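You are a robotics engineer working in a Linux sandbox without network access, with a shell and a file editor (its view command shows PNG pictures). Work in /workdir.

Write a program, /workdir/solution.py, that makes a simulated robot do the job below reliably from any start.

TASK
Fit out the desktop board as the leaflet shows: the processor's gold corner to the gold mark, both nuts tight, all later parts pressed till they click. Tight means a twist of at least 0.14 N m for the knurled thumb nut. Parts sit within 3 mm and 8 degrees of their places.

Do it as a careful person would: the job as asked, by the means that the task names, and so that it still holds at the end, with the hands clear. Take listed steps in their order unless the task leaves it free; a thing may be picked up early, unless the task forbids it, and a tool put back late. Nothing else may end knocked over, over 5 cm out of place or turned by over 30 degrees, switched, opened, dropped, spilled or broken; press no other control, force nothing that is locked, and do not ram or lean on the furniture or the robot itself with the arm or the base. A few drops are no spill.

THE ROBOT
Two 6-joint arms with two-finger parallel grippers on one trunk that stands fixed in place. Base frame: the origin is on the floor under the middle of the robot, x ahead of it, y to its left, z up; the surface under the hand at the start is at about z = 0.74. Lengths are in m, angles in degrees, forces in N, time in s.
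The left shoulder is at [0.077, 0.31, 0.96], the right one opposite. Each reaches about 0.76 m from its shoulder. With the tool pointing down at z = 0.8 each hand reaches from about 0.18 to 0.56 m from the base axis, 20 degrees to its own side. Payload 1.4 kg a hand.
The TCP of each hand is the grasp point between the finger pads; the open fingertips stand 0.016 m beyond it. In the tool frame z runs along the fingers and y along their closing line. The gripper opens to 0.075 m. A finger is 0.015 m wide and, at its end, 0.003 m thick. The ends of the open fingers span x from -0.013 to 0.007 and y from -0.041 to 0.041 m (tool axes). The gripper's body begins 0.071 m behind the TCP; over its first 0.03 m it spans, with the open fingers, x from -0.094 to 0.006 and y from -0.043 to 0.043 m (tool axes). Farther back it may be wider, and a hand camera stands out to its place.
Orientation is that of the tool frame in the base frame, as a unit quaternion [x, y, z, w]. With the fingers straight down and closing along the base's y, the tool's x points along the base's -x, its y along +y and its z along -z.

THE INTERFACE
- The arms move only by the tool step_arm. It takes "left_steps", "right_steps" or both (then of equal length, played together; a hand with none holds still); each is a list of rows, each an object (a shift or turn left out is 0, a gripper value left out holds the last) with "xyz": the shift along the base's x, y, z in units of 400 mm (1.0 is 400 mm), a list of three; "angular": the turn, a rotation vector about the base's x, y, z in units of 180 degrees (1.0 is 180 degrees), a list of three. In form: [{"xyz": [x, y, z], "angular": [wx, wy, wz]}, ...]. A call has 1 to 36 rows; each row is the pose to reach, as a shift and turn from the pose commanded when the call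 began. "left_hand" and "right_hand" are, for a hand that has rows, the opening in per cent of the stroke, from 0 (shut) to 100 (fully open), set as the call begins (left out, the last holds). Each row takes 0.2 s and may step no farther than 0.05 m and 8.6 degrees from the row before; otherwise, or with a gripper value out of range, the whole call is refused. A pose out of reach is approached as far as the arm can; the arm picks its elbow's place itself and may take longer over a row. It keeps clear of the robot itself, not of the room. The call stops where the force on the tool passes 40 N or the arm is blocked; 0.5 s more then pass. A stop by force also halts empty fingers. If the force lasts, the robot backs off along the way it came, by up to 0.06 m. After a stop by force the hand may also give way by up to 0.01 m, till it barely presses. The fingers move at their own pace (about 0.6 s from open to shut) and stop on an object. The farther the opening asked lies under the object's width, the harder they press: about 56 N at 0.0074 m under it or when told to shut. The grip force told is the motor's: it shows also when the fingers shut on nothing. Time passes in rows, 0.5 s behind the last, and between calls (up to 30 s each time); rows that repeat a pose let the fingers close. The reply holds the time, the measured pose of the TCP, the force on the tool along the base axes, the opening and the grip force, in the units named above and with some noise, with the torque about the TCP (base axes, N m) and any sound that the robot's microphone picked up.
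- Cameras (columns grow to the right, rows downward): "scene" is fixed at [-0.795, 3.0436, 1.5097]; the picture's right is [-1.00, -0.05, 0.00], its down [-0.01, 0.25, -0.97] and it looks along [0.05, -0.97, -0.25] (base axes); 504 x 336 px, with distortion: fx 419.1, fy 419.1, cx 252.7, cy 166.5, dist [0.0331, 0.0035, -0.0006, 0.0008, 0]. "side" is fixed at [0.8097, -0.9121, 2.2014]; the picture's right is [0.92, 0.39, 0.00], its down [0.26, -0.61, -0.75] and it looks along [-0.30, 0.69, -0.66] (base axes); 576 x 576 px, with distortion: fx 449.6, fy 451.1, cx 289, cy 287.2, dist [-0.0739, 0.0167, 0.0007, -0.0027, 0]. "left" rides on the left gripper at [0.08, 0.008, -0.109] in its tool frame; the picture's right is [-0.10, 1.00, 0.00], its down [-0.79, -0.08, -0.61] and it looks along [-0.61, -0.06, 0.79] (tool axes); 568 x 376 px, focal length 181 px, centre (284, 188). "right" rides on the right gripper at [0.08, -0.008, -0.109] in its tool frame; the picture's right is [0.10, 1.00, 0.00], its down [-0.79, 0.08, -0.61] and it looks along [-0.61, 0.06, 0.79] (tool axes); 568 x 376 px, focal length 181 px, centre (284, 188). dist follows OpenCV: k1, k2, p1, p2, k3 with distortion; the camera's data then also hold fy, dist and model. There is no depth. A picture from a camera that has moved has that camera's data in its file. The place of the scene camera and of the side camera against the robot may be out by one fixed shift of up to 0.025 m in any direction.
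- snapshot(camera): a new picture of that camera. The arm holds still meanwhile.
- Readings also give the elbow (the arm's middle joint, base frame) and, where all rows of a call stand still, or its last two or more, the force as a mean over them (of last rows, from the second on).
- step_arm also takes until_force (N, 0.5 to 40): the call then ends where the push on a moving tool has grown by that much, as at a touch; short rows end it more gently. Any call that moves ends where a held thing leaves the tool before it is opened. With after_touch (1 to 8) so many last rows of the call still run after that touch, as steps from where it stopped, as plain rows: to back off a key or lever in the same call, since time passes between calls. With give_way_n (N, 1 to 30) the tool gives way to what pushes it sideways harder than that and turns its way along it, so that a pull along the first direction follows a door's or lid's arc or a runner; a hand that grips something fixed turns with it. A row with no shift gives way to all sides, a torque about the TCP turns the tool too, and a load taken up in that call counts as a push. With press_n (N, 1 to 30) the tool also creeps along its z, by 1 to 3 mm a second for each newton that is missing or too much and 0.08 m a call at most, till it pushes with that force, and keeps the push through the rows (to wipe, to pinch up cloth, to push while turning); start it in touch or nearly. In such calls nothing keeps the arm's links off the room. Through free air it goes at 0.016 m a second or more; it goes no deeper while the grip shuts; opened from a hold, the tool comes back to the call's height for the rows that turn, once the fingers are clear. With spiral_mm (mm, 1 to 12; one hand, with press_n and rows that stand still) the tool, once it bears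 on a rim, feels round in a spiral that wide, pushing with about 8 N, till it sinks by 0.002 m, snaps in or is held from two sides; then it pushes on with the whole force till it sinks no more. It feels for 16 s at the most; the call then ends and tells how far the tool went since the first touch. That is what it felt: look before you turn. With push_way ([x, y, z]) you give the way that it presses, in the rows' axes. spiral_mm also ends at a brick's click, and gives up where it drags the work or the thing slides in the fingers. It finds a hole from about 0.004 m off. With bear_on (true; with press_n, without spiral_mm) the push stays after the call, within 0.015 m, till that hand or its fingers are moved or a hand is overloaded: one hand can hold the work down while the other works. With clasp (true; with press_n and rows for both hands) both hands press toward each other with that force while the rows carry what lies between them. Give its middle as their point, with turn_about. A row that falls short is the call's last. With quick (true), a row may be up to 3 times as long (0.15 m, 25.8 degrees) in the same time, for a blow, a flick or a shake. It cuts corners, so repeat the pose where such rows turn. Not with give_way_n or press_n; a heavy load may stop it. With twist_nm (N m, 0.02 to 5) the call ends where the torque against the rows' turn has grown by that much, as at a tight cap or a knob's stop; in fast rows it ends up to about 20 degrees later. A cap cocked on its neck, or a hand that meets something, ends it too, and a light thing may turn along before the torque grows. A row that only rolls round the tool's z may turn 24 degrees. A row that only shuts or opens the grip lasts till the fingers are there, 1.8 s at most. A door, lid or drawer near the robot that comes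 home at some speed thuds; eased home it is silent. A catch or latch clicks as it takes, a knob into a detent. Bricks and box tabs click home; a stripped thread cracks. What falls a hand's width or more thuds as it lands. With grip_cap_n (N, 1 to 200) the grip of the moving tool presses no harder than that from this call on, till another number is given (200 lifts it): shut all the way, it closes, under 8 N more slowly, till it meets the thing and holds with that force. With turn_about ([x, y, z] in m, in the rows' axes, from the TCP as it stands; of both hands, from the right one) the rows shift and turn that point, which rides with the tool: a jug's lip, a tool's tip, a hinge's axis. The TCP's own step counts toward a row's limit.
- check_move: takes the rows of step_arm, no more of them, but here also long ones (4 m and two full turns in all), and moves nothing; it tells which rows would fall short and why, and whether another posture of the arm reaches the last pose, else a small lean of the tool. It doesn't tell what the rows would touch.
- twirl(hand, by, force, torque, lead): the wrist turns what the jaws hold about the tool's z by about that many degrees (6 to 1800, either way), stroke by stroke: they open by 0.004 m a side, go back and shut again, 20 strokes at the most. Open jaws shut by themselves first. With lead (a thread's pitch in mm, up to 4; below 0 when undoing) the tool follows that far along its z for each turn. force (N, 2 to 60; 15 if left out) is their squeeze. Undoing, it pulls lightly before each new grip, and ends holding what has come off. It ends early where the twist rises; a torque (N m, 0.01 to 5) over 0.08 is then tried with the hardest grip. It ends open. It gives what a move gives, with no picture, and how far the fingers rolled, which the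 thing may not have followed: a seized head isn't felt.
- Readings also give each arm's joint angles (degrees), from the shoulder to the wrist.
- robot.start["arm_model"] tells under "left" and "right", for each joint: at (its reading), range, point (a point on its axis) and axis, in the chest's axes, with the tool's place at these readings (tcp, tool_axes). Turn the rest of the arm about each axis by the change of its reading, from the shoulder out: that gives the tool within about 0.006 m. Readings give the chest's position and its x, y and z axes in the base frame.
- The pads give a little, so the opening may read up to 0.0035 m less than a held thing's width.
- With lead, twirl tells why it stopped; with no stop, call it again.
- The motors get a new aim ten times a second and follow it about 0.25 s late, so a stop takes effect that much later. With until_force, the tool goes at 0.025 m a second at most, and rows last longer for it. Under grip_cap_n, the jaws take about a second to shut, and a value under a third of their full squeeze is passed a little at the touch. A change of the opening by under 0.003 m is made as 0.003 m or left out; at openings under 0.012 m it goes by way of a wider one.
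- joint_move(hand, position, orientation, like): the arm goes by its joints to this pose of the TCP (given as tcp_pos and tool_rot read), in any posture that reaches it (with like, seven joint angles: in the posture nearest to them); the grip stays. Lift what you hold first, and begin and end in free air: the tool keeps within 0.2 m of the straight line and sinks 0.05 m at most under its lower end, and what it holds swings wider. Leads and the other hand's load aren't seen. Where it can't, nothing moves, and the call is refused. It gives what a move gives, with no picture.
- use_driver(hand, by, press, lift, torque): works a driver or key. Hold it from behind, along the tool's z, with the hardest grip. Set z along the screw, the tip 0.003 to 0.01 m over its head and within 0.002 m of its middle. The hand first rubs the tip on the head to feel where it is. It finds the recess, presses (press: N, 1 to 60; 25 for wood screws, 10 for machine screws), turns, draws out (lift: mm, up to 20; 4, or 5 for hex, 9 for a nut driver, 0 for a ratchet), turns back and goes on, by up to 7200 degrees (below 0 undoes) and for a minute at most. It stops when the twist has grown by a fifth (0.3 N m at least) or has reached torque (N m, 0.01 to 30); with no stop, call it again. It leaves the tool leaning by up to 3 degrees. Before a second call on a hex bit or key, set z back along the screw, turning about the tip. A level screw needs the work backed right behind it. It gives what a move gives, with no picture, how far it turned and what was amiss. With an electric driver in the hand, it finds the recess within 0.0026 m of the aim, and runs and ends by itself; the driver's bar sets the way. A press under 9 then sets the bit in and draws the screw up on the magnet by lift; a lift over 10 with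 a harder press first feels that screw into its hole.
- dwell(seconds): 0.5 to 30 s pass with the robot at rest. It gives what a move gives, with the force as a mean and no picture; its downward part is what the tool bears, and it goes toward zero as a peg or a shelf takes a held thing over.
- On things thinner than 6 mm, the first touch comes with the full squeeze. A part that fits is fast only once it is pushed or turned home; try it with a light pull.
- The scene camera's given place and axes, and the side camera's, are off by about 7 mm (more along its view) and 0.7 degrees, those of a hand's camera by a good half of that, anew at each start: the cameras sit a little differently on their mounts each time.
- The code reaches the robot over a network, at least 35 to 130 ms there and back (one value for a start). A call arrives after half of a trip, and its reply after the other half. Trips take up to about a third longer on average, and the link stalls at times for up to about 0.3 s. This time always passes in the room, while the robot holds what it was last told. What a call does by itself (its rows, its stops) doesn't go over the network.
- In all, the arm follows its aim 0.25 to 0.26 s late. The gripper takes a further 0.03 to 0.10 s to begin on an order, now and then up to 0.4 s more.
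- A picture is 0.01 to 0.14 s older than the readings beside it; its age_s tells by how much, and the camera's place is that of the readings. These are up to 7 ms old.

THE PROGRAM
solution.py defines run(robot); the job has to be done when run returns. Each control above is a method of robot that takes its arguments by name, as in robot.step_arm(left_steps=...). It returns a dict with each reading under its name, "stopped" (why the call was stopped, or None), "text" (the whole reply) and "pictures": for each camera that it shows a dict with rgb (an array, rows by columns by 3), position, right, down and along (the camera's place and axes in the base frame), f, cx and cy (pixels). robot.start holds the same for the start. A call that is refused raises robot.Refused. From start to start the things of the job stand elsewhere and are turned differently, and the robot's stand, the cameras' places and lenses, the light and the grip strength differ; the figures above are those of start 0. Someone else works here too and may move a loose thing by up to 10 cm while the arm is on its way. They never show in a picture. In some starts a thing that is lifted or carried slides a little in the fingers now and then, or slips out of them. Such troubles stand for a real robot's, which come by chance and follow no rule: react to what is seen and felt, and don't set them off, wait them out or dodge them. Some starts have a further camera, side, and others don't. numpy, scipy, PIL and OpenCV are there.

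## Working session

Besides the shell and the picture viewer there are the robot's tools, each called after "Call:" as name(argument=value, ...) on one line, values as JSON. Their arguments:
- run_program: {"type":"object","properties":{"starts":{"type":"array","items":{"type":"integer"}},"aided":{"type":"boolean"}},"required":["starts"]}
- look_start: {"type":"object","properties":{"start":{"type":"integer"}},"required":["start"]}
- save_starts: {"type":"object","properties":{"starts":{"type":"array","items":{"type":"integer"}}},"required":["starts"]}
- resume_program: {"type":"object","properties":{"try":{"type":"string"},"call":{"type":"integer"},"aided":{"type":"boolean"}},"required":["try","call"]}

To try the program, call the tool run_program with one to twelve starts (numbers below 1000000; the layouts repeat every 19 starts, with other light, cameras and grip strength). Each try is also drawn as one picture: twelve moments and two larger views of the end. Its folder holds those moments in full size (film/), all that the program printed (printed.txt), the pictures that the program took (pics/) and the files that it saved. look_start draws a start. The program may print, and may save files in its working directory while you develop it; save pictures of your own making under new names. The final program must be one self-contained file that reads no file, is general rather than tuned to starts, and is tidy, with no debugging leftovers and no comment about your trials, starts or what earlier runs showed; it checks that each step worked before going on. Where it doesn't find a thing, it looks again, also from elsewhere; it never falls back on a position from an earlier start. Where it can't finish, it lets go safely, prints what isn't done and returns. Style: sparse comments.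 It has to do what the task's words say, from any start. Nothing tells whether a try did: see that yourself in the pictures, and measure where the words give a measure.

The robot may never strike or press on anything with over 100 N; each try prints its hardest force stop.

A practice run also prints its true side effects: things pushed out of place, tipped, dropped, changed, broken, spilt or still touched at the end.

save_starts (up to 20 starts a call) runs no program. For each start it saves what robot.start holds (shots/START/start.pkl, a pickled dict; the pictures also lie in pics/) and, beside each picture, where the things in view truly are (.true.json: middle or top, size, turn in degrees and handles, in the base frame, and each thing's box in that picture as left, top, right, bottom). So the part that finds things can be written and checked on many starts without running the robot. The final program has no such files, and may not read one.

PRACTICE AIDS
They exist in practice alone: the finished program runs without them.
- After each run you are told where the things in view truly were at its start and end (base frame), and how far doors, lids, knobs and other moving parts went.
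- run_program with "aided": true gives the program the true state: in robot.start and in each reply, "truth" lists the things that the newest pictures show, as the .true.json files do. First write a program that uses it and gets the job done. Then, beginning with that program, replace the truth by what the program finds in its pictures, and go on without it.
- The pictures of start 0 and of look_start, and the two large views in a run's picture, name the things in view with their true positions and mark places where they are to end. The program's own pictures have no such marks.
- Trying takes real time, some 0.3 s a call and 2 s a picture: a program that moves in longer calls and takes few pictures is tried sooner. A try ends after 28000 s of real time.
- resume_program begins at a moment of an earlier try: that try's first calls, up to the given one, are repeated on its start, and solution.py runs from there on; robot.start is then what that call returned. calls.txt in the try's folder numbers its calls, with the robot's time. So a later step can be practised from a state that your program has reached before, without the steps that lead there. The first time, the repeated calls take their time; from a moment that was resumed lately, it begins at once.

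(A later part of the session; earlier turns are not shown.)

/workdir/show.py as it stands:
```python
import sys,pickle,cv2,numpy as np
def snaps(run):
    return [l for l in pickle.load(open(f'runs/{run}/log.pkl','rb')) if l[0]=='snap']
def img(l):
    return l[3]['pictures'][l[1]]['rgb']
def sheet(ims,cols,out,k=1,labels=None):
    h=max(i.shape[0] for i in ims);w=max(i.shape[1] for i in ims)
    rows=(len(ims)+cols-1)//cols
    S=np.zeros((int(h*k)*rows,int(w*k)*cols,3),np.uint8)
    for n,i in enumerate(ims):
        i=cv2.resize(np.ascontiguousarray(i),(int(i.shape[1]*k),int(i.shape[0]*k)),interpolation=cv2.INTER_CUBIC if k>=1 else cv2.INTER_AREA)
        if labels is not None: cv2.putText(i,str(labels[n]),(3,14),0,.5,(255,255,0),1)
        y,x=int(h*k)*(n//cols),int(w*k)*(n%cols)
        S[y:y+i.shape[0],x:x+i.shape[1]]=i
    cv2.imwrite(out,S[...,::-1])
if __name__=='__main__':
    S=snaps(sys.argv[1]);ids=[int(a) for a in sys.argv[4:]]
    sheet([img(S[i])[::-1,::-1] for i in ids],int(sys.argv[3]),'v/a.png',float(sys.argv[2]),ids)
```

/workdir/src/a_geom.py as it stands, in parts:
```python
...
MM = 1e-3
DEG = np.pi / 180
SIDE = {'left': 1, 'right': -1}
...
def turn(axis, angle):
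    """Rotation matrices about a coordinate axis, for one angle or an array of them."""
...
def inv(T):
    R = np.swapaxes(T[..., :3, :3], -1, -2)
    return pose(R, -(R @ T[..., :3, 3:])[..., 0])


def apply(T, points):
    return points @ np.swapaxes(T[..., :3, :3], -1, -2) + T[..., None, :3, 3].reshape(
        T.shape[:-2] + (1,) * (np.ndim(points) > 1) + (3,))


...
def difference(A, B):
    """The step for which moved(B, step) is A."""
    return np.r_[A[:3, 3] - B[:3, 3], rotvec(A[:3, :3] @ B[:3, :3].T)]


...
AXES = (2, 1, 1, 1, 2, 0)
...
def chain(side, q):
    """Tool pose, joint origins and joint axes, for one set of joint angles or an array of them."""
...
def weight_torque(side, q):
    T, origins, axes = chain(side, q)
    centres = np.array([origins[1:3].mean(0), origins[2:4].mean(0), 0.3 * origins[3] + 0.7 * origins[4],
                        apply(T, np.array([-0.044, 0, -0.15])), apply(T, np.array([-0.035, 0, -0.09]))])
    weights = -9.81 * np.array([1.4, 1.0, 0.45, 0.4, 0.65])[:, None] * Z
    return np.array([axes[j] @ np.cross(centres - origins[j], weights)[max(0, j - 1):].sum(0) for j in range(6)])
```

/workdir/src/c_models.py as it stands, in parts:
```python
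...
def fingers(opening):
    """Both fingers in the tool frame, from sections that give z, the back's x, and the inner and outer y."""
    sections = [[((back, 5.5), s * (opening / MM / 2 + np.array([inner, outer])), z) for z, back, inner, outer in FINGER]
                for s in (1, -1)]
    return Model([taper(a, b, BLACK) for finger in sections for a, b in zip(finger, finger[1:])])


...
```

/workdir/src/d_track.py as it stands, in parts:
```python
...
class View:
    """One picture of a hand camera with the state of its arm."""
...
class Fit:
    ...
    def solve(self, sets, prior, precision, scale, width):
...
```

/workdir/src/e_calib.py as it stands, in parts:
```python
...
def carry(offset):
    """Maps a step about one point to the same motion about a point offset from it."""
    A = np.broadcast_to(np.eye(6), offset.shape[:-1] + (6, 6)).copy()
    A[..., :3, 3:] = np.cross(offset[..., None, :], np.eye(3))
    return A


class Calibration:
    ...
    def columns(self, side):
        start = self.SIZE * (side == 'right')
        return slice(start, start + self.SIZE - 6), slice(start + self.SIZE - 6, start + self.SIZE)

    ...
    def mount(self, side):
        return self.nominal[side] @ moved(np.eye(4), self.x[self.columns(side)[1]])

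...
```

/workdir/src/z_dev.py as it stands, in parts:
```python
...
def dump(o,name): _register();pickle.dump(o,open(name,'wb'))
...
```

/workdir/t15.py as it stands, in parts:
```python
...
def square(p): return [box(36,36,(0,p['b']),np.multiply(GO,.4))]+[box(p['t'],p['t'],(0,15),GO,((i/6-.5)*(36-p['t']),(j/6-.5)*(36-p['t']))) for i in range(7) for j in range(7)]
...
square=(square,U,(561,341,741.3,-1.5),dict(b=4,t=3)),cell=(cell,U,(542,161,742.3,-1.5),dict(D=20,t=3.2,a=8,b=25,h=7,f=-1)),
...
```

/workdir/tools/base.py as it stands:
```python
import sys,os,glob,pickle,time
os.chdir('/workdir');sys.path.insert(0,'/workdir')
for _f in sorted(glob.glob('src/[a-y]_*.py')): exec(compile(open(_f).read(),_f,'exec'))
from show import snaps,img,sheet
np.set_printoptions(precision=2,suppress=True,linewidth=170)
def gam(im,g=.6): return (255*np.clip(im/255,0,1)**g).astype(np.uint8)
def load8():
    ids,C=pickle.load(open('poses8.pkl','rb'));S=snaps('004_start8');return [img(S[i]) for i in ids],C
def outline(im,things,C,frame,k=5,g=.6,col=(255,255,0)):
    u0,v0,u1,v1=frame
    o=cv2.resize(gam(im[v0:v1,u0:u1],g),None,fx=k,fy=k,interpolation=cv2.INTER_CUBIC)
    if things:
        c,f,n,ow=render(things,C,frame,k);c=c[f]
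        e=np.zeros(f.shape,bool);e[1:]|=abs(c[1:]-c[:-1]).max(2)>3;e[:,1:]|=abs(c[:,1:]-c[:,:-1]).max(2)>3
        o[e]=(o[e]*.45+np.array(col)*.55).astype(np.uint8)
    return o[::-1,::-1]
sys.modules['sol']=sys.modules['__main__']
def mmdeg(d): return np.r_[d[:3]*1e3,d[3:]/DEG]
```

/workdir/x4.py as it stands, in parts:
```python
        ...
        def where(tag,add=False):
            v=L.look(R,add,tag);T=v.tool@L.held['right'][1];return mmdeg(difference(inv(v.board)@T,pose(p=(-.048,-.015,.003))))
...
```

```bash
cd /workdir; cat > tools/ds.py <<'EOF'
exec(open('/workdir/tools/base.py').read());exec(open('/workdir/xlib.py').read())
RUNS={int(r.split('start')[1]):r for r in glob.glob('runs/01[345]_start*')}
def survey(s):
    L=pickle.load(open(RUNS[s]+'/state.pkl','rb'));V,_=pickle.load(open(RUNS[s]+'/log.pkl','rb'));out=[]
    for d in V:
        v=View.__new__(View);v.__dict__.update(d);out.append(v)
    return L,out
EOF
cat > t32.py <<'EOF'
exec(open('tools/ds.py').read())
def moments(side,q):
    T,o,ax=chain(side,q)
    c=np.array([o[1:3].mean(0),o[2:4].mean(0),.3*o[3]+.7*o[4],apply(T,np.array([-.044,0,-.15])),apply(T,np.array([-.035,0,-.09]))])
    w=-9.81*np.array([1.4,1,.45,.4,.65])[:,None]*Z
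    return np.array([np.cross(c-o[j],w)[max(0,j-1):].sum(0) for j in range(6)])
D=[]
for s in range(19):
    L=pickle.load(open(RUNS[s]+'/state.pkl','rb'));cal=L.cal;rows=[];fing=[]
    cal.x[-4:-1]=0;B=cal.board;c=B[:3,3]
    for k,side in enumerate(SIDE):
        jc,mc=cal.columns(side);off=cal.x[jc][:6];mt=cal.mount(side)
        for q,terms,seen,noise in cal.sightings[side]:
            lag=np.diag(terms[:,12:18]);qt=q+off;T,o,ax=chain(side,qt);C=T@mt;r=difference(C@seen,B)
            tw=lambda a,p:np.r_[np.cross(a,c-p),a];Jj=np.array([tw(ax[j],o[j]) for j in range(6)]).T;f={}
            tau=weight_torque(side,q);M=moments(side,qt);R=np.eye(3);sw=q-(0,.7,0,.3,0,0)
            for j in range(6):
                f['off%d'%j]=Jj[:,j]*DEG;f['lag%d'%j]=Jj[:,j]*lag[j]*DEG
                if j: f['tau%d'%j]=Jj[:,j]*tau[j]*DEG
                f['sin%d'%j]=Jj[:,j]*np.sin(sw[j])*DEG;f['cos%d'%j]=Jj[:,j]*(1-np.cos(sw[j]))*DEG
                f['sinb%d'%j]=Jj[:,j]*(np.sin(2*sw[j])-2*np.sin(sw[j]))*DEG
                if j>2: f['sgn%d'%j]=Jj[:,j]*np.tanh(tau[j]/.05)*DEG
                for i in range(3):
                    if i!=AXES[j]: f['ax%d%d'%(j,i)]=tw(R[:,i],o[j])*DEG;f['flex%d%d'%(j,i)]=tw(R[:,i],o[j])*DEG*(M[j]@R[:,i])
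                    f['len%d%d'%(j,i)]=np.r_[R[:,i],0,0,0]*MM
                R=R@turn(AXES[j],qt[j])
            for i in range(3):
                f['tip%d'%i]=np.r_[T[:3,i],0,0,0]*MM;f['tipr%d'%i]=tw(T[:3,i],T[:3,3])*DEG
                f['mt%d'%i]=np.r_[C[:3,i],0,0,0]*MM;f['mr%d'%i]=tw(C[:3,i],C[:3,3])*DEG
            r0=r-Jj@off
            rows.append((k,r0,f,noise,Jj))
        J=carry(-mt[:3,3])@np.kron(np.eye(2),mt[:3,:3])*np.r_[[MM]*3,[DEG]*3]
        for seen,W in cal.fingers[side]: fing.append((k,difference(mt@seen,np.eye(4)),J,np.linalg.inv(W)))
    D.append((rows,fing,[cal.x[cal.columns(s_)[1]] for s_ in SIDE]))
pickle.dump(D,open('caldata.pkl','wb'))
EOF
python t32.py; cat > t33.py <<'EOF'
exec(open('tools/base.py').read());import scipy.linalg as sl
D=pickle.load(open('caldata.pkl','rb'));names=list(D[0][0][0][2]);n=len(names);ix={k:i for i,k in enumerate(names)}
S=[]
for rows,fing,mx in D:
    A=[];y=[];N=[];JJ=[]
    for k,r,f,noise,Jj in rows:
        a=np.zeros((6,2*n+3));a[:,k*n:(k+1)*n]=np.array([f[m] for m in names]).T;a[[0,1,5],[-3,-2,-1]]=-MM,-MM,-DEG;A.append(a);N.append(noise);JJ.append(Jj)
        y.append(-r+a[:,k*n+ix['mt0']:k*n+ix['mt0']+1][:,0]*0+sum(f['mt%d'%i]*mx[k][i]/MM+f['mr%d'%i]*mx[k][3+i]/DEG for i in range(3)))
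    for k,r,J,noise in fing:
        a=np.zeros((6,2*n+3));cols=[k*n+ix[m] for m in('mt0','mt1','mt2','mr0','mr1','mr2')];a[:,cols]=J;A.append(a);N.append(noise);JJ.append(np.zeros((6,6)));y.append(-r+J@mmdeg(mx[k]))
    S.append((np.vstack(A),np.concatenate(y),N,JJ))
base=dict(off=2,lag=.05,tau=.1,sin=.2,cos=.2,sinb=.1,sgn=.05,ax=.1,flex=.02,len=.5,tip=.5,tipr=.2,mt=4,mr=.4)
kind=lambda m:m.rstrip('0123456789');sd=np.array([base[kind(m)] for m in names],float);mu=np.zeros(n);jit=np.array([.06,.04,.04,.06,.06,.06])*DEG
sh=np.array([.3 if kind(m)=='off' else .5 if kind(m) in('tau','lag','flex','sgn') else 1 if kind(m)=='mt' else .3 if kind(m)!='len' else 2 for m in names])
for it in range(60):
    P=np.r_[sd,sd,20,20,3]**2;H=np.diag(sh**-2.);g=np.zeros(n);K=[]
    for A,y,N,JJ in S:
        Nn=sl.block_diag(*[a+(J*jit**2)@J.T for a,J in zip(N,JJ)]);Ci=np.linalg.inv(Nn+(A*P)@A.T);B=A[:,:n]+A[:,n:2*n];H+=B.T@Ci@B;g+=B.T@Ci@y;K.append((Ci,B))
    Hi=np.linalg.inv(H);mu=Hi@g;num=np.zeros(n);den=np.zeros(n);jn=np.zeros(6);jd=np.zeros(6);chi=0;cnt=0
    for (A,y,N,JJ),(Ci,B) in zip(S,K):
        al=Ci@(y-B@mu);u=A.T@al;w=(A*(Ci@A)).sum(0);num+=u[:n]**2+u[n:2*n]**2;den+=w[:n]+w[n:2*n];chi+=al@(y-B@mu);cnt+=len(y)
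        for i,J in enumerate(JJ): s_=slice(6*i,6*i+6);jn+=(J.T@al[s_])**2;jd+=np.diag(J.T@Ci[s_,s_]@J)
    sd=sd*np.sqrt(num/np.maximum(den,1e-12)).clip(.7,1.4);jit=jit*np.sqrt(jn/jd)
    sh=np.sqrt(np.maximum(mu**2/np.maximum(1-np.diag(Hi)/sh**2,1e-3),1e-8)) if it>10 else sh
print('chi',chi/cnt,'jit',jit/DEG)
for i,m in enumerate(names):
    if abs(mu[i])>2*np.sqrt(Hi[i,i]) or sd[i]>.3*base[kind(m)]: print('%s %.2f(%.2f) sd %.2f'%(m,mu[i],np.sqrt(Hi[i,i]),sd[i]),end=' | ')
EOF
python t33.py
```

```text
chi 0.6959914174048619 jit [0.08 0.   0.03 0.06 0.07 0.03]
lag0 -0.06(0.01) sd 0.02 | sin0 0.53(0.04) sd 0.00 | cos0 -0.87(0.12) sd 0.00 | sinb0 1.70(0.13) sd 0.00 | ax00 -0.02(0.02) sd 0.14 | flex00 0.00(0.00) sd 0.02 | len00 -0.00(0.00) sd 7.83 | ax01 -0.94(0.05) sd 0.07 | flex01 -0.00(0.00) sd 0.01 | len01 -0.00(0.00) sd 1.94 | off1 1.33(0.08) sd 0.00 | lag1 -0.06(0.00) sd 0.02 | sinb1 0.48(0.20) sd 0.31 | ax10 0.15(0.05) sd 0.09 | sin2 -0.00(0.00) sd 0.08 | sinb2 0.00(0.00) sd 0.12 | ax20 -0.00(0.00) sd 0.18 | len20 -0.00(0.00) sd 1.07 | len22 -0.00(0.00) sd 0.88 | off3 0.00(0.00) sd 2.00 | lag3 0.02(0.01) sd 0.03 | tau3 -0.00(0.00) sd 0.08 | sin3 0.38(0.08) sd 0.00 | sgn3 0.08(0.02) sd 0.04 | ax30 -0.13(0.05) sd 0.04 | flex30 0.61(0.20) sd 0.00 | off4 -0.00(0.00) sd 1.32 | lag4 -0.07(0.01) sd 0.00 | cos4 2.18(0.67) sd 0.00 | sinb4 6.42(1.13) sd 0.00 | ax40 -0.00(0.00) sd 0.07 | flex40 0.00(0.00) sd 0.50 | off5 -0.38(0.28) sd 2.12 | lag5 0.00(0.00) sd 0.05 | tau5 0.00(0.00) sd 0.40 | sgn5 0.00(0.00) sd 0.21 | len50 -1.79(0.33) sd 0.00 | ax51 -0.80(0.09) sd 0.01 | flex51 1.28(0.22) sd 0.00 | len51 0.50(0.15) sd 0.00 | ax52 -0.00(0.00) sd 0.07 | tip0 0.44(0.08) sd 0.00 | mt0 -0.00(0.00) sd 2.12 | mr0 0.18(0.04) sd 0.22 | mt1 0.94(0.34) sd 2.24 | mr1 -0.01(0.01) sd 0.23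 | mt2 -0.64(0.68) sd 6.07 | mr2 -0.00(0.00) sd 0.22 | 
```

```bash
cd /workdir; cat > t34.py <<'EOF'
exec(open('t33.py').read().split('base=dict')[0])
kind=lambda m:m.rstrip('0123456789')
def trial(title,sd0,sh0,learn=True,show=False):
    g0=lambda d,m:d.get(m,d.get(kind(m),1e-4));sd=np.array([g0(sd0,m) for m in names],float);sh=np.array([g0(sh0,m) for m in names],float);jit=np.array([.06,.04,.04,.06,.06,.06])*DEG
    for it in range(12 if learn else 1):
        P=np.r_[sd,sd,20,20,3]**2;H=np.diag(sh**-2.);g=np.zeros(n);K=[];ld=0
        for A,y,N,JJ in S:
            Nn=sl.block_diag(*[a+(J*jit**2)@J.T for a,J in zip(N,JJ)]);C=Nn+(A*P)@A.T;Ci=np.linalg.inv(C);B=A[:,:n]+A[:,n:2*n];H+=B.T@Ci@B;g+=B.T@Ci@y;K.append((Ci,B));ld+=np.linalg.slogdet(C)[1]+y@Ci@y
        Hi=np.linalg.inv(H);mu=Hi@g;ev=ld-g@mu+np.linalg.slogdet(H)[1]+2*np.log(sh).sum();num=np.zeros(n);den=np.zeros(n);jn=np.zeros(6);jd=np.zeros(6);E=[]
        for (A,y,N,JJ),(Ci,B) in zip(S,K):
            al=Ci@(y-B@mu);u=A.T@al;w=(A*(Ci@A)).sum(0);num+=u[:n]**2+u[n:2*n]**2;den+=w[:n]+w[n:2*n]
            for i,J in enumerate(JJ):
                s_=slice(6*i,6*i+6);jn+=(J.T@al[s_])**2;jd+=np.diag(J.T@Ci[s_,s_]@J)
                if J.any() and np.trace(N[i][:3,:3])<1e-6: E.append(mmdeg(np.linalg.solve(Ci[s_,s_],al[s_])))
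        if learn: sd=sd*np.where(sd>2e-4,np.sqrt(num/np.maximum(den,1e-12)).clip(.7,1.4),1);jit=jit*np.sqrt(jn/jd)
    print(title,'ev %.0f'%ev,'loo',np.sqrt(np.mean(np.square(E),0)),len(E),'jit',jit/DEG)
    if show: print(' | '.join('%s %.2f sd %.2f'%(m,mu[i],sd[i]) for i,m in enumerate(names) if sh[i]>1e-3 or sd[i]>1e-3))
cur=dict(off=2.5,tau1=.15,tau2=.4,tau3=.8,tau4=.5,tau5=.5,lag=.1,sin=.3,cos=.15,mt=5,mt2=9,mr=.6)
trial('A',cur,dict(ax01=.3),False)
trial('B',cur,dict(ax01=3),False)
m1=dict(ax01=3,off=1,tau=1,lag=.2,sin=1,cos=1)
trial('C',cur,m1,True,True)
trial('D',cur,dict(m1,ax=1,flex=1),True)
trial('E',cur,dict(m1,len=3,tip=3),True)
trial('F',cur,dict(m1,sinb=3,sgn=.2),True)
trial('G',cur,dict(m1,ax=1,flex=1,len=3,tip=3,tipr=1,sinb=3,sgn=.2),True)
trial('H',dict(cur,ax=.1,len=.5),dict(m1,ax=1,flex=1,len=3,tip=3,tipr=1,sinb=3,sgn=.2),True)
EOF
python t34.py
```

```text
A ev -37446 loo [1.58 2.05 1.03 0.19 0.25 0.24] 290 jit [0.06 0.04 0.04 0.06 0.06 0.06]
B ev -37453 loo [1.57 2.05 1.04 0.19 0.25 0.24] 290 jit [0.06 0.04 0.04 0.06 0.06 0.06]
C ev -38898 loo [1.17 1.3  0.72 0.16 0.19 0.18] 290 jit [0.13 0.02 0.03 0.1  0.11 0.06]
off0 -0.17 sd 1.21 | lag0 -0.09 sd 0.00 | sin0 0.14 sd 0.06 | cos0 -0.10 sd 0.53 | ax01 -1.02 sd 0.00 | off1 1.23 sd 0.18 | lag1 -0.06 sd 0.02 | tau1 -0.02 sd 0.01 | sin1 0.06 sd 0.09 | cos1 -0.84 sd 0.07 | off2 -0.81 sd 0.40 | lag2 -0.01 sd 0.02 | tau2 0.23 sd 0.02 | sin2 0.07 sd 0.07 | cos2 0.54 sd 0.28 | off3 -0.28 sd 2.00 | lag3 0.04 sd 0.05 | tau3 0.20 sd 0.08 | sin3 0.29 sd 0.01 | cos3 -0.48 sd 0.18 | off4 -0.03 sd 1.33 | lag4 -0.05 sd 0.00 | tau4 -1.02 sd 0.01 | sin4 -1.26 sd 0.00 | cos4 0.61 sd 0.09 | off5 -0.50 sd 2.07 | lag5 0.02 sd 0.04 | tau5 -0.12 sd 2.32 | sin5 -0.06 sd 0.06 | cos5 -0.03 sd 0.00 | mt0 -0.00 sd 2.11 | mr0 0.00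 sd 0.25 | mt1 0.00 sd 2.41 | mr1 -0.00 sd 0.23 | mt2 -0.00 sd 6.18 | mr2 -0.00 sd 0.22
D ev -38874 loo [1.13 1.21 0.7  0.15 0.19 0.18] 290 jit [0.12 0.02 0.04 0.1  0.1  0.06]
E ev -38927 loo [1.12 1.18 0.69 0.16 0.18 0.18] 290 jit [0.12 0.02 0.04 0.1  0.11 0.07]
F ev -38994 loo [1.06 1.02 0.73 0.15 0.19 0.16] 290 jit [0.1  0.02 0.04 0.1  0.12 0.06]
G ev -38986 loo [0.99 0.95 0.7  0.15 0.18 0.15] 290 jit [0.09 0.02 0.04 0.09 0.11 0.06]
H ev -39173 loo [0.86 0.85 0.62 0.14 0.16 0.15] 290 jit [0.08 0.02 0.04 0.06 0.06 0.04]
```

```bash
cd /workdir; ls; wc -l src/*.py xlib.py x5.py
```

```text
__pycache__
caldata.pkl
dev
kin8.pkl
look.py
mk.sh
pics
poses8.pkl
pv.py
runs
sfm.py
sfm8.pkl
shots
show.py
solution.py
src
start0
t1.py
t10.py
t11.py
t12.py
t13.py
t14.py
t15.py
t16.py
t17.py
t18.py
t19.py
t2.py
t20.py
t21.py
t22.py
t23.py
t24.py
t25.py
t26.py
t3.py
t30.py
t31.py
t32.py
t33.py
t34.py
t4.py
t5.py
t6.py
t7.py
t8.py
t9.py
tab.py
tools
v
vw.py
x1.py
x2.py
x3.py
x4.py
x5.py
xlib.py
  151 src/a_geom.py
  130 src/b_render.py
  157 src/c_models.py
  156 src/d_track.py
  131 src/e_calib.py
   73 src/f_arm.py
   65 src/g_terrain.py
   26 src/z_dev.py
   82 xlib.py
   32 x5.py
 1003 total
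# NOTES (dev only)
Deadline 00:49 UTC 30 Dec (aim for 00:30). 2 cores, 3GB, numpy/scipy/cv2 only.
```

```bash
cd /workdir; cat src/a_geom.py src/b_render.py
```

```text
"""Fits out the desktop board with two arms, guided by the two hand cameras."""
import itertools
import re

import cv2
import numpy as np
from scipy.spatial.transform import Rotation

MM = 1e-3
DEG = np.pi / 180
SIDE = {'left': 1, 'right': -1}
OTHER = {'left': 'right', 'right': 'left'}
X, Y, Z = np.eye(3)


# ---------------------------------------------------------------- geometry

def turn(axis, angle):
    """Rotation matrices about a coordinate axis, for one angle or an array of them."""
    c, s = np.cos(angle), np.sin(angle)
    R = np.zeros(np.shape(angle) + (3, 3))
    i, j = (axis + 1) % 3, (axis + 2) % 3
    R[..., axis, axis], R[..., i, i], R[..., j, j], R[..., j, i], R[..., i, j] = 1, c, c, s, -s
    return R


def rx(angle):
    return turn(0, angle)


def ry(angle):
    return turn(1, angle)


def rz(angle):
    return turn(2, angle)


def pose(R=np.eye(3), p=(0, 0, 0)):
    T = np.zeros(np.broadcast_shapes(np.shape(R)[:-2], np.shape(p)[:-1]) + (4, 4))
    T[..., :3, :3], T[..., :3, 3], T[..., 3, 3] = R, p, 1
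    return T


def inv(T):
    R = np.swapaxes(T[..., :3, :3], -1, -2)
    return pose(R, -(R @ T[..., :3, 3:])[..., 0])


def apply(T, points):
    return points @ np.swapaxes(T[..., :3, :3], -1, -2) + T[..., None, :3, 3].reshape(
        T.shape[:-2] + (1,) * (np.ndim(points) > 1) + (3,))


def rotvec(R):
    return Rotation.from_matrix(R).as_rotvec()


def rotmat(w):
    return Rotation.from_rotvec(w).as_matrix()


def moved(T, step):
    """T shifted by step[:3] and turned by step[3:] about its own origin, in the outer axes."""
    return pose(rotmat(step[3:]) @ T[:3, :3], T[:3, 3] + step[:3])


def shifted(T, shift):
    return pose(T[..., :3, :3], T[..., :3, 3] + shift)


def difference(A, B):
    """The step for which moved(B, step) is A."""
    return np.r_[A[:3, 3] - B[:3, 3], rotvec(A[:3, :3] @ B[:3, :3].T)]


def norm(v):
    return np.linalg.norm(v, axis=-1)


def spread(shift, angle):
    """A diagonal pose covariance from standard deviations in mm and degrees."""
    return np.diag(np.r_[np.ones(3) * shift * MM, np.ones(3) * angle * DEG] ** 2)


# ---------------------------------------------------------------- arm kinematics

TOOL = np.array([[0., 0, 1], [0, 1, 0], [-1, 0, 0]])
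AXES = (2, 1, 1, 1, 2, 0)
LINKS = np.array([(0.02, 0, 0), (0, 0, 0.264), (0.245, 0, 0.06), (0.074, 0, 0), (0, 0, 0), (0.1663, 0, -0.044)])
LOW = np.array([-140, -88, -76.2, -88, -88, -118]) * DEG
HIGH = np.array([140, 118, 85, 88, 88, 118]) * DEG


def shoulder(side):
    return np.array([0.06, 0.3 * SIDE[side], 0.96])


def chain(side, q):
    """Tool pose, joint origins and joint axes, for one set of joint angles or an array of them."""
    p, R, origins, axes = shoulder(side) + 0 * q[..., :3], np.eye(3), [], []
    for j in range(6):
        R = R @ turn(AXES[j], q[..., j])
        origins.append(p)
        axes.append(R[..., AXES[j]])
        p = p + R @ LINKS[j]
    return pose(R @ TOOL, p), np.stack(origins, -2), np.stack(axes, -2)


def fk(side, q):
    return chain(side, q)[0]


def jacobian(side, q, point=None):
    T, origins, axes = chain(side, q)
    return np.vstack([np.cross(axes, (T[:3, 3] if point is None else point) - origins).T, axes.T])


def ik(side, T):
    """Joint angles and their least distance from a limit, which is negative out of reach."""
    R = T[..., :3, :3] @ TOOL.T
    w = T[..., :3, 3] - R @ LINKS[5] - shoulder(side)
    base = np.arctan2(w[..., 1], w[..., 0])
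    R = rz(-base) @ R
    pitch = np.arctan2(-R[..., 2, 0], R[..., 0, 0])
    x = np.hypot(w[..., 0], w[..., 1]) - LINKS[0, 0] - LINKS[3, 0] * np.cos(pitch)
    z = w[..., 2] + LINKS[3, 0] * np.sin(pitch)
    a, b = norm(LINKS[1]), norm(LINKS[2])
    cosine = (x * x + z * z - a * a - b * b) / (2 * a * b)
    bend = np.arccos(np.clip(cosine, -1, 1))
    upper = np.arctan2(x, z) - np.arctan2(b * np.sin(bend), a + b * np.cos(bend))
    elbow = bend - np.arctan2(LINKS[2, 0], LINKS[2, 2])
    q = np.stack([base, upper, elbow, pitch - upper - elbow, np.arcsin(np.clip(R[..., 1, 0], -1, 1)),
                  np.arctan2(-R[..., 1, 2], R[..., 1, 1])], -1)
    room = np.minimum(q - LOW, HIGH - q)
    room[..., 2] = np.minimum(0.4 * bend + np.minimum(1 - cosine, 0), HIGH[2] - elbow)
    return q, room.min(-1)


def pointing(yaw=0.0, tilt=0.0, roll=0.0):
    """Tool axes: fingers down, leaned by tilt toward the heading yaw, and rolled."""
    return rz(yaw) @ ry(-tilt) @ np.diag([-1., 1, -1]) @ rz(roll)


def weight_torque(side, q):
    T, origins, axes = chain(side, q)
    centres = np.array([origins[1:3].mean(0), origins[2:4].mean(0), 0.3 * origins[3] + 0.7 * origins[4],
                        apply(T, np.array([-0.044, 0, -0.15])), apply(T, np.array([-0.035, 0, -0.09]))])
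    weights = -9.81 * np.array([1.4, 1.0, 0.45, 0.4, 0.65])[:, None] * Z
    return np.array([axes[j] @ np.cross(centres - origins[j], weights)[max(0, j - 1):].sum(0) for j in range(6)])


# ---------------------------------------------------------------- solids and their pictures

WIDTH, HEIGHT, FOCAL = 568, 376, 181.0
CENTRE = np.array([283.5, 187.5])


class Solid:
    """A convex body within planes. One that isn't hard is only a mark on another."""

    def __init__(self, normals, offsets, corners, colour, hard=True):
        self.normals, self.offsets, self.corners, self.colour, self.hard = normals, offsets, corners, colour, hard


def prism(outline, axis, extent, colour, hard=True):
    """A polygon drawn out along an axis. Here and below lengths are given in mm."""
    outline = np.array(outline, float) * MM
    i, j = (axis + 1) % 3, (axis + 2) % 3
    edges = np.roll(outline, -1, 0) - outline
    out = np.c_[edges[:, 1], -edges[:, 0]] / norm(edges)[:, None]
    out *= np.sign(out[0] @ (outline[0] - outline.mean(0)))
    low, high = sorted(np.array(span(extent)) * MM)
    normals, corners = np.zeros((len(out) + 2, 3)), np.zeros((2 * len(out), 3))
    normals[:-2, [i, j]], normals[-2:, axis] = out, (-1, 1)
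    corners[:, [i, j]], corners[:, axis] = np.tile(outline, (2, 1)), np.repeat([low, high], len(out))
    return Solid(normals, np.r_[(out * outline).sum(1), -low, high], corners, colour, hard)


def taper(first, last, colour, hard=True):
    """The body between two level rectangles, each given as x bounds, y bounds and z."""
    corners = np.array([[(x, y, z) for x, y in ((a, c), (b, c), (b, d), (a, d))] for (a, b), (c, d), z in (first, last)]) * MM
    normals = np.vstack([np.cross(np.roll(corners[0], -1, 0) - corners[0], corners[1] - corners[0]), Z, Z])
    points = np.vstack([corners[0], corners[:, 0]])
    normals *= (np.sign(((points - corners.mean((0, 1))) * normals).sum(1)) / norm(normals))[:, None]
    return Solid(normals, (normals * points).sum(1), corners.reshape(8, 3), colour, hard)


def span(extent):
    return (-extent / 2, extent / 2) if np.isscalar(extent) else tuple(extent)


def box(x, y, z, colour, at=(0, 0), hard=True):
    """Each extent is a pair of bounds, or one size about the middle."""
    (x0, x1), (y0, y1) = np.add(span(x), at[0]), np.add(span(y), at[1])
    return prism([(x0, y0), (x1, y0), (x1, y1), (x0, y1)], 2, z, colour, hard)


def disc(at, diameter, extent, colour, axis=2, hard=True, sides=12):
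    angles = (np.arange(sides) + 0.5) * 2 * np.pi / sides
    outline = np.add(at, 1.015 * diameter / 2 * np.c_[np.cos(angles), np.sin(angles)])
    return prism(outline, axis, extent, colour, hard)


class Model:
    def __init__(self, solids):
        self.solids = solids
        self.normals = np.vstack([s.normals for s in solids])
        self.offsets = np.concatenate([s.offsets for s in solids])
        self.colours = np.vstack([np.tile(s.colour, (len(s.offsets), 1)) for s in solids]).astype(np.float32)
        self.ends = np.cumsum([0] + [len(s.offsets) for s in solids])
        self.bounds = np.array([(s.corners.min(0), s.corners.max(0)) for s in solids])
        self.boxes = np.array([list(itertools.product(*b.T)) for b in self.bounds])
        self.low, self.high = self.bounds[:, 0].min(0), self.bounds[:, 1].max(0)
        self.middle = (self.low + self.high) / 2
        self.corners = np.vstack([s.corners for s in solids])


def project(camera, points):
    local = (points - camera[:3, 3]) @ camera[:3, :3]
    return local[..., :2] / np.maximum(local[..., 2:], 0.004) * FOCAL + CENTRE


def rays(camera, pixels):
    return np.concatenate([(pixels - CENTRE) / FOCAL, np.ones_like(pixels[..., :1])], -1) @ camera[:3, :3].T


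def window(camera, points, margin):
    pixels = project(camera, points)
    low = np.clip(pixels.min(0) - margin, 0, (WIDTH, HEIGHT)).astype(int)
    high = np.clip(pixels.max(0) + margin + 1, 0, (WIDTH, HEIGHT)).astype(int)
    return (*low, *high)


def shade(normals):
    return 0.66 + 0.34 * normals[:, 2:]


def render(things, camera, frame, zoom=2):
    """Face colours, and the face, inverse depth and thing at each subpixel. things: (model, pose) pairs."""
    u0, v0, u1, v1 = frame
    size = np.array([u1 - u0, v1 - v0]) * zoom
    us, vs = [((start + (np.arange(n) + 0.5) / zoom - 0.5 - c) / FOCAL).astype(np.float32)
              for start, n, c in zip((u0, v0), size, CENTRE)]
    near = np.zeros(size[::-1], np.float32)
    face = np.zeros(size[::-1], np.int32)
    colours, owners = [np.zeros((1, 3))], [-1]
    for index, (model, T) in enumerate(things):
        M = inv(camera) @ T
        normals = model.normals @ M[:3, :3].T
        offsets = model.offsets + normals @ M[:3, 3]
        planes = (normals / np.where(abs(offsets) < 1e-7, 1e-7, offsets)[:, None]).astype(np.float32)
        corners = model.boxes @ M[:3, :3].T + M[:3, 3]
        pixels = (project(np.eye(4), corners) - (u0, v0) + 0.5) * zoom
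        lows, highs = np.clip(pixels.min(1), 0, size).astype(int), np.clip(pixels.max(1) + 1, 0, size).astype(int)
        for k in np.flatnonzero((highs > lows).all(1) & (corners[..., 2].max(1) > 0.004)):
            (a, b), (c, d) = lows[k], highs[k]
            ids = np.arange(model.ends[k], model.ends[k + 1])
            front = offsets[ids] <= -1e-7
            if not front.any():
                continue
            P = planes[ids, :, None, None]
            w = (P[:, 0] * us[a:c] + P[:, 2]) + P[:, 1] * vs[b:d, None]
            entry = w[front].min(0)
            hit = (entry > w[~front].max(0)) & (entry > near[b:d, a:c])
            np.copyto(near[b:d, a:c], entry, where=hit)
            for n in np.flatnonzero(front):
                np.copyto(face[b:d, a:c], ids[n] + len(owners), where=hit & (w[n] == entry))
        colours.append(model.colours * shade(model.normals @ T[:3, :3].T))
        owners += [index] * len(offsets)
    return np.vstack(colours).astype(np.float32), face, near, np.array(owners)[face]


def shrink(image, zoom):
    return cv2.resize(image.astype(np.float32), (image.shape[1] // zoom, image.shape[0] // zoom),
                      interpolation=cv2.INTER_AREA)


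def blur(image, sigma):
    return cv2.GaussianBlur(image, (0, 0), sigma)
```

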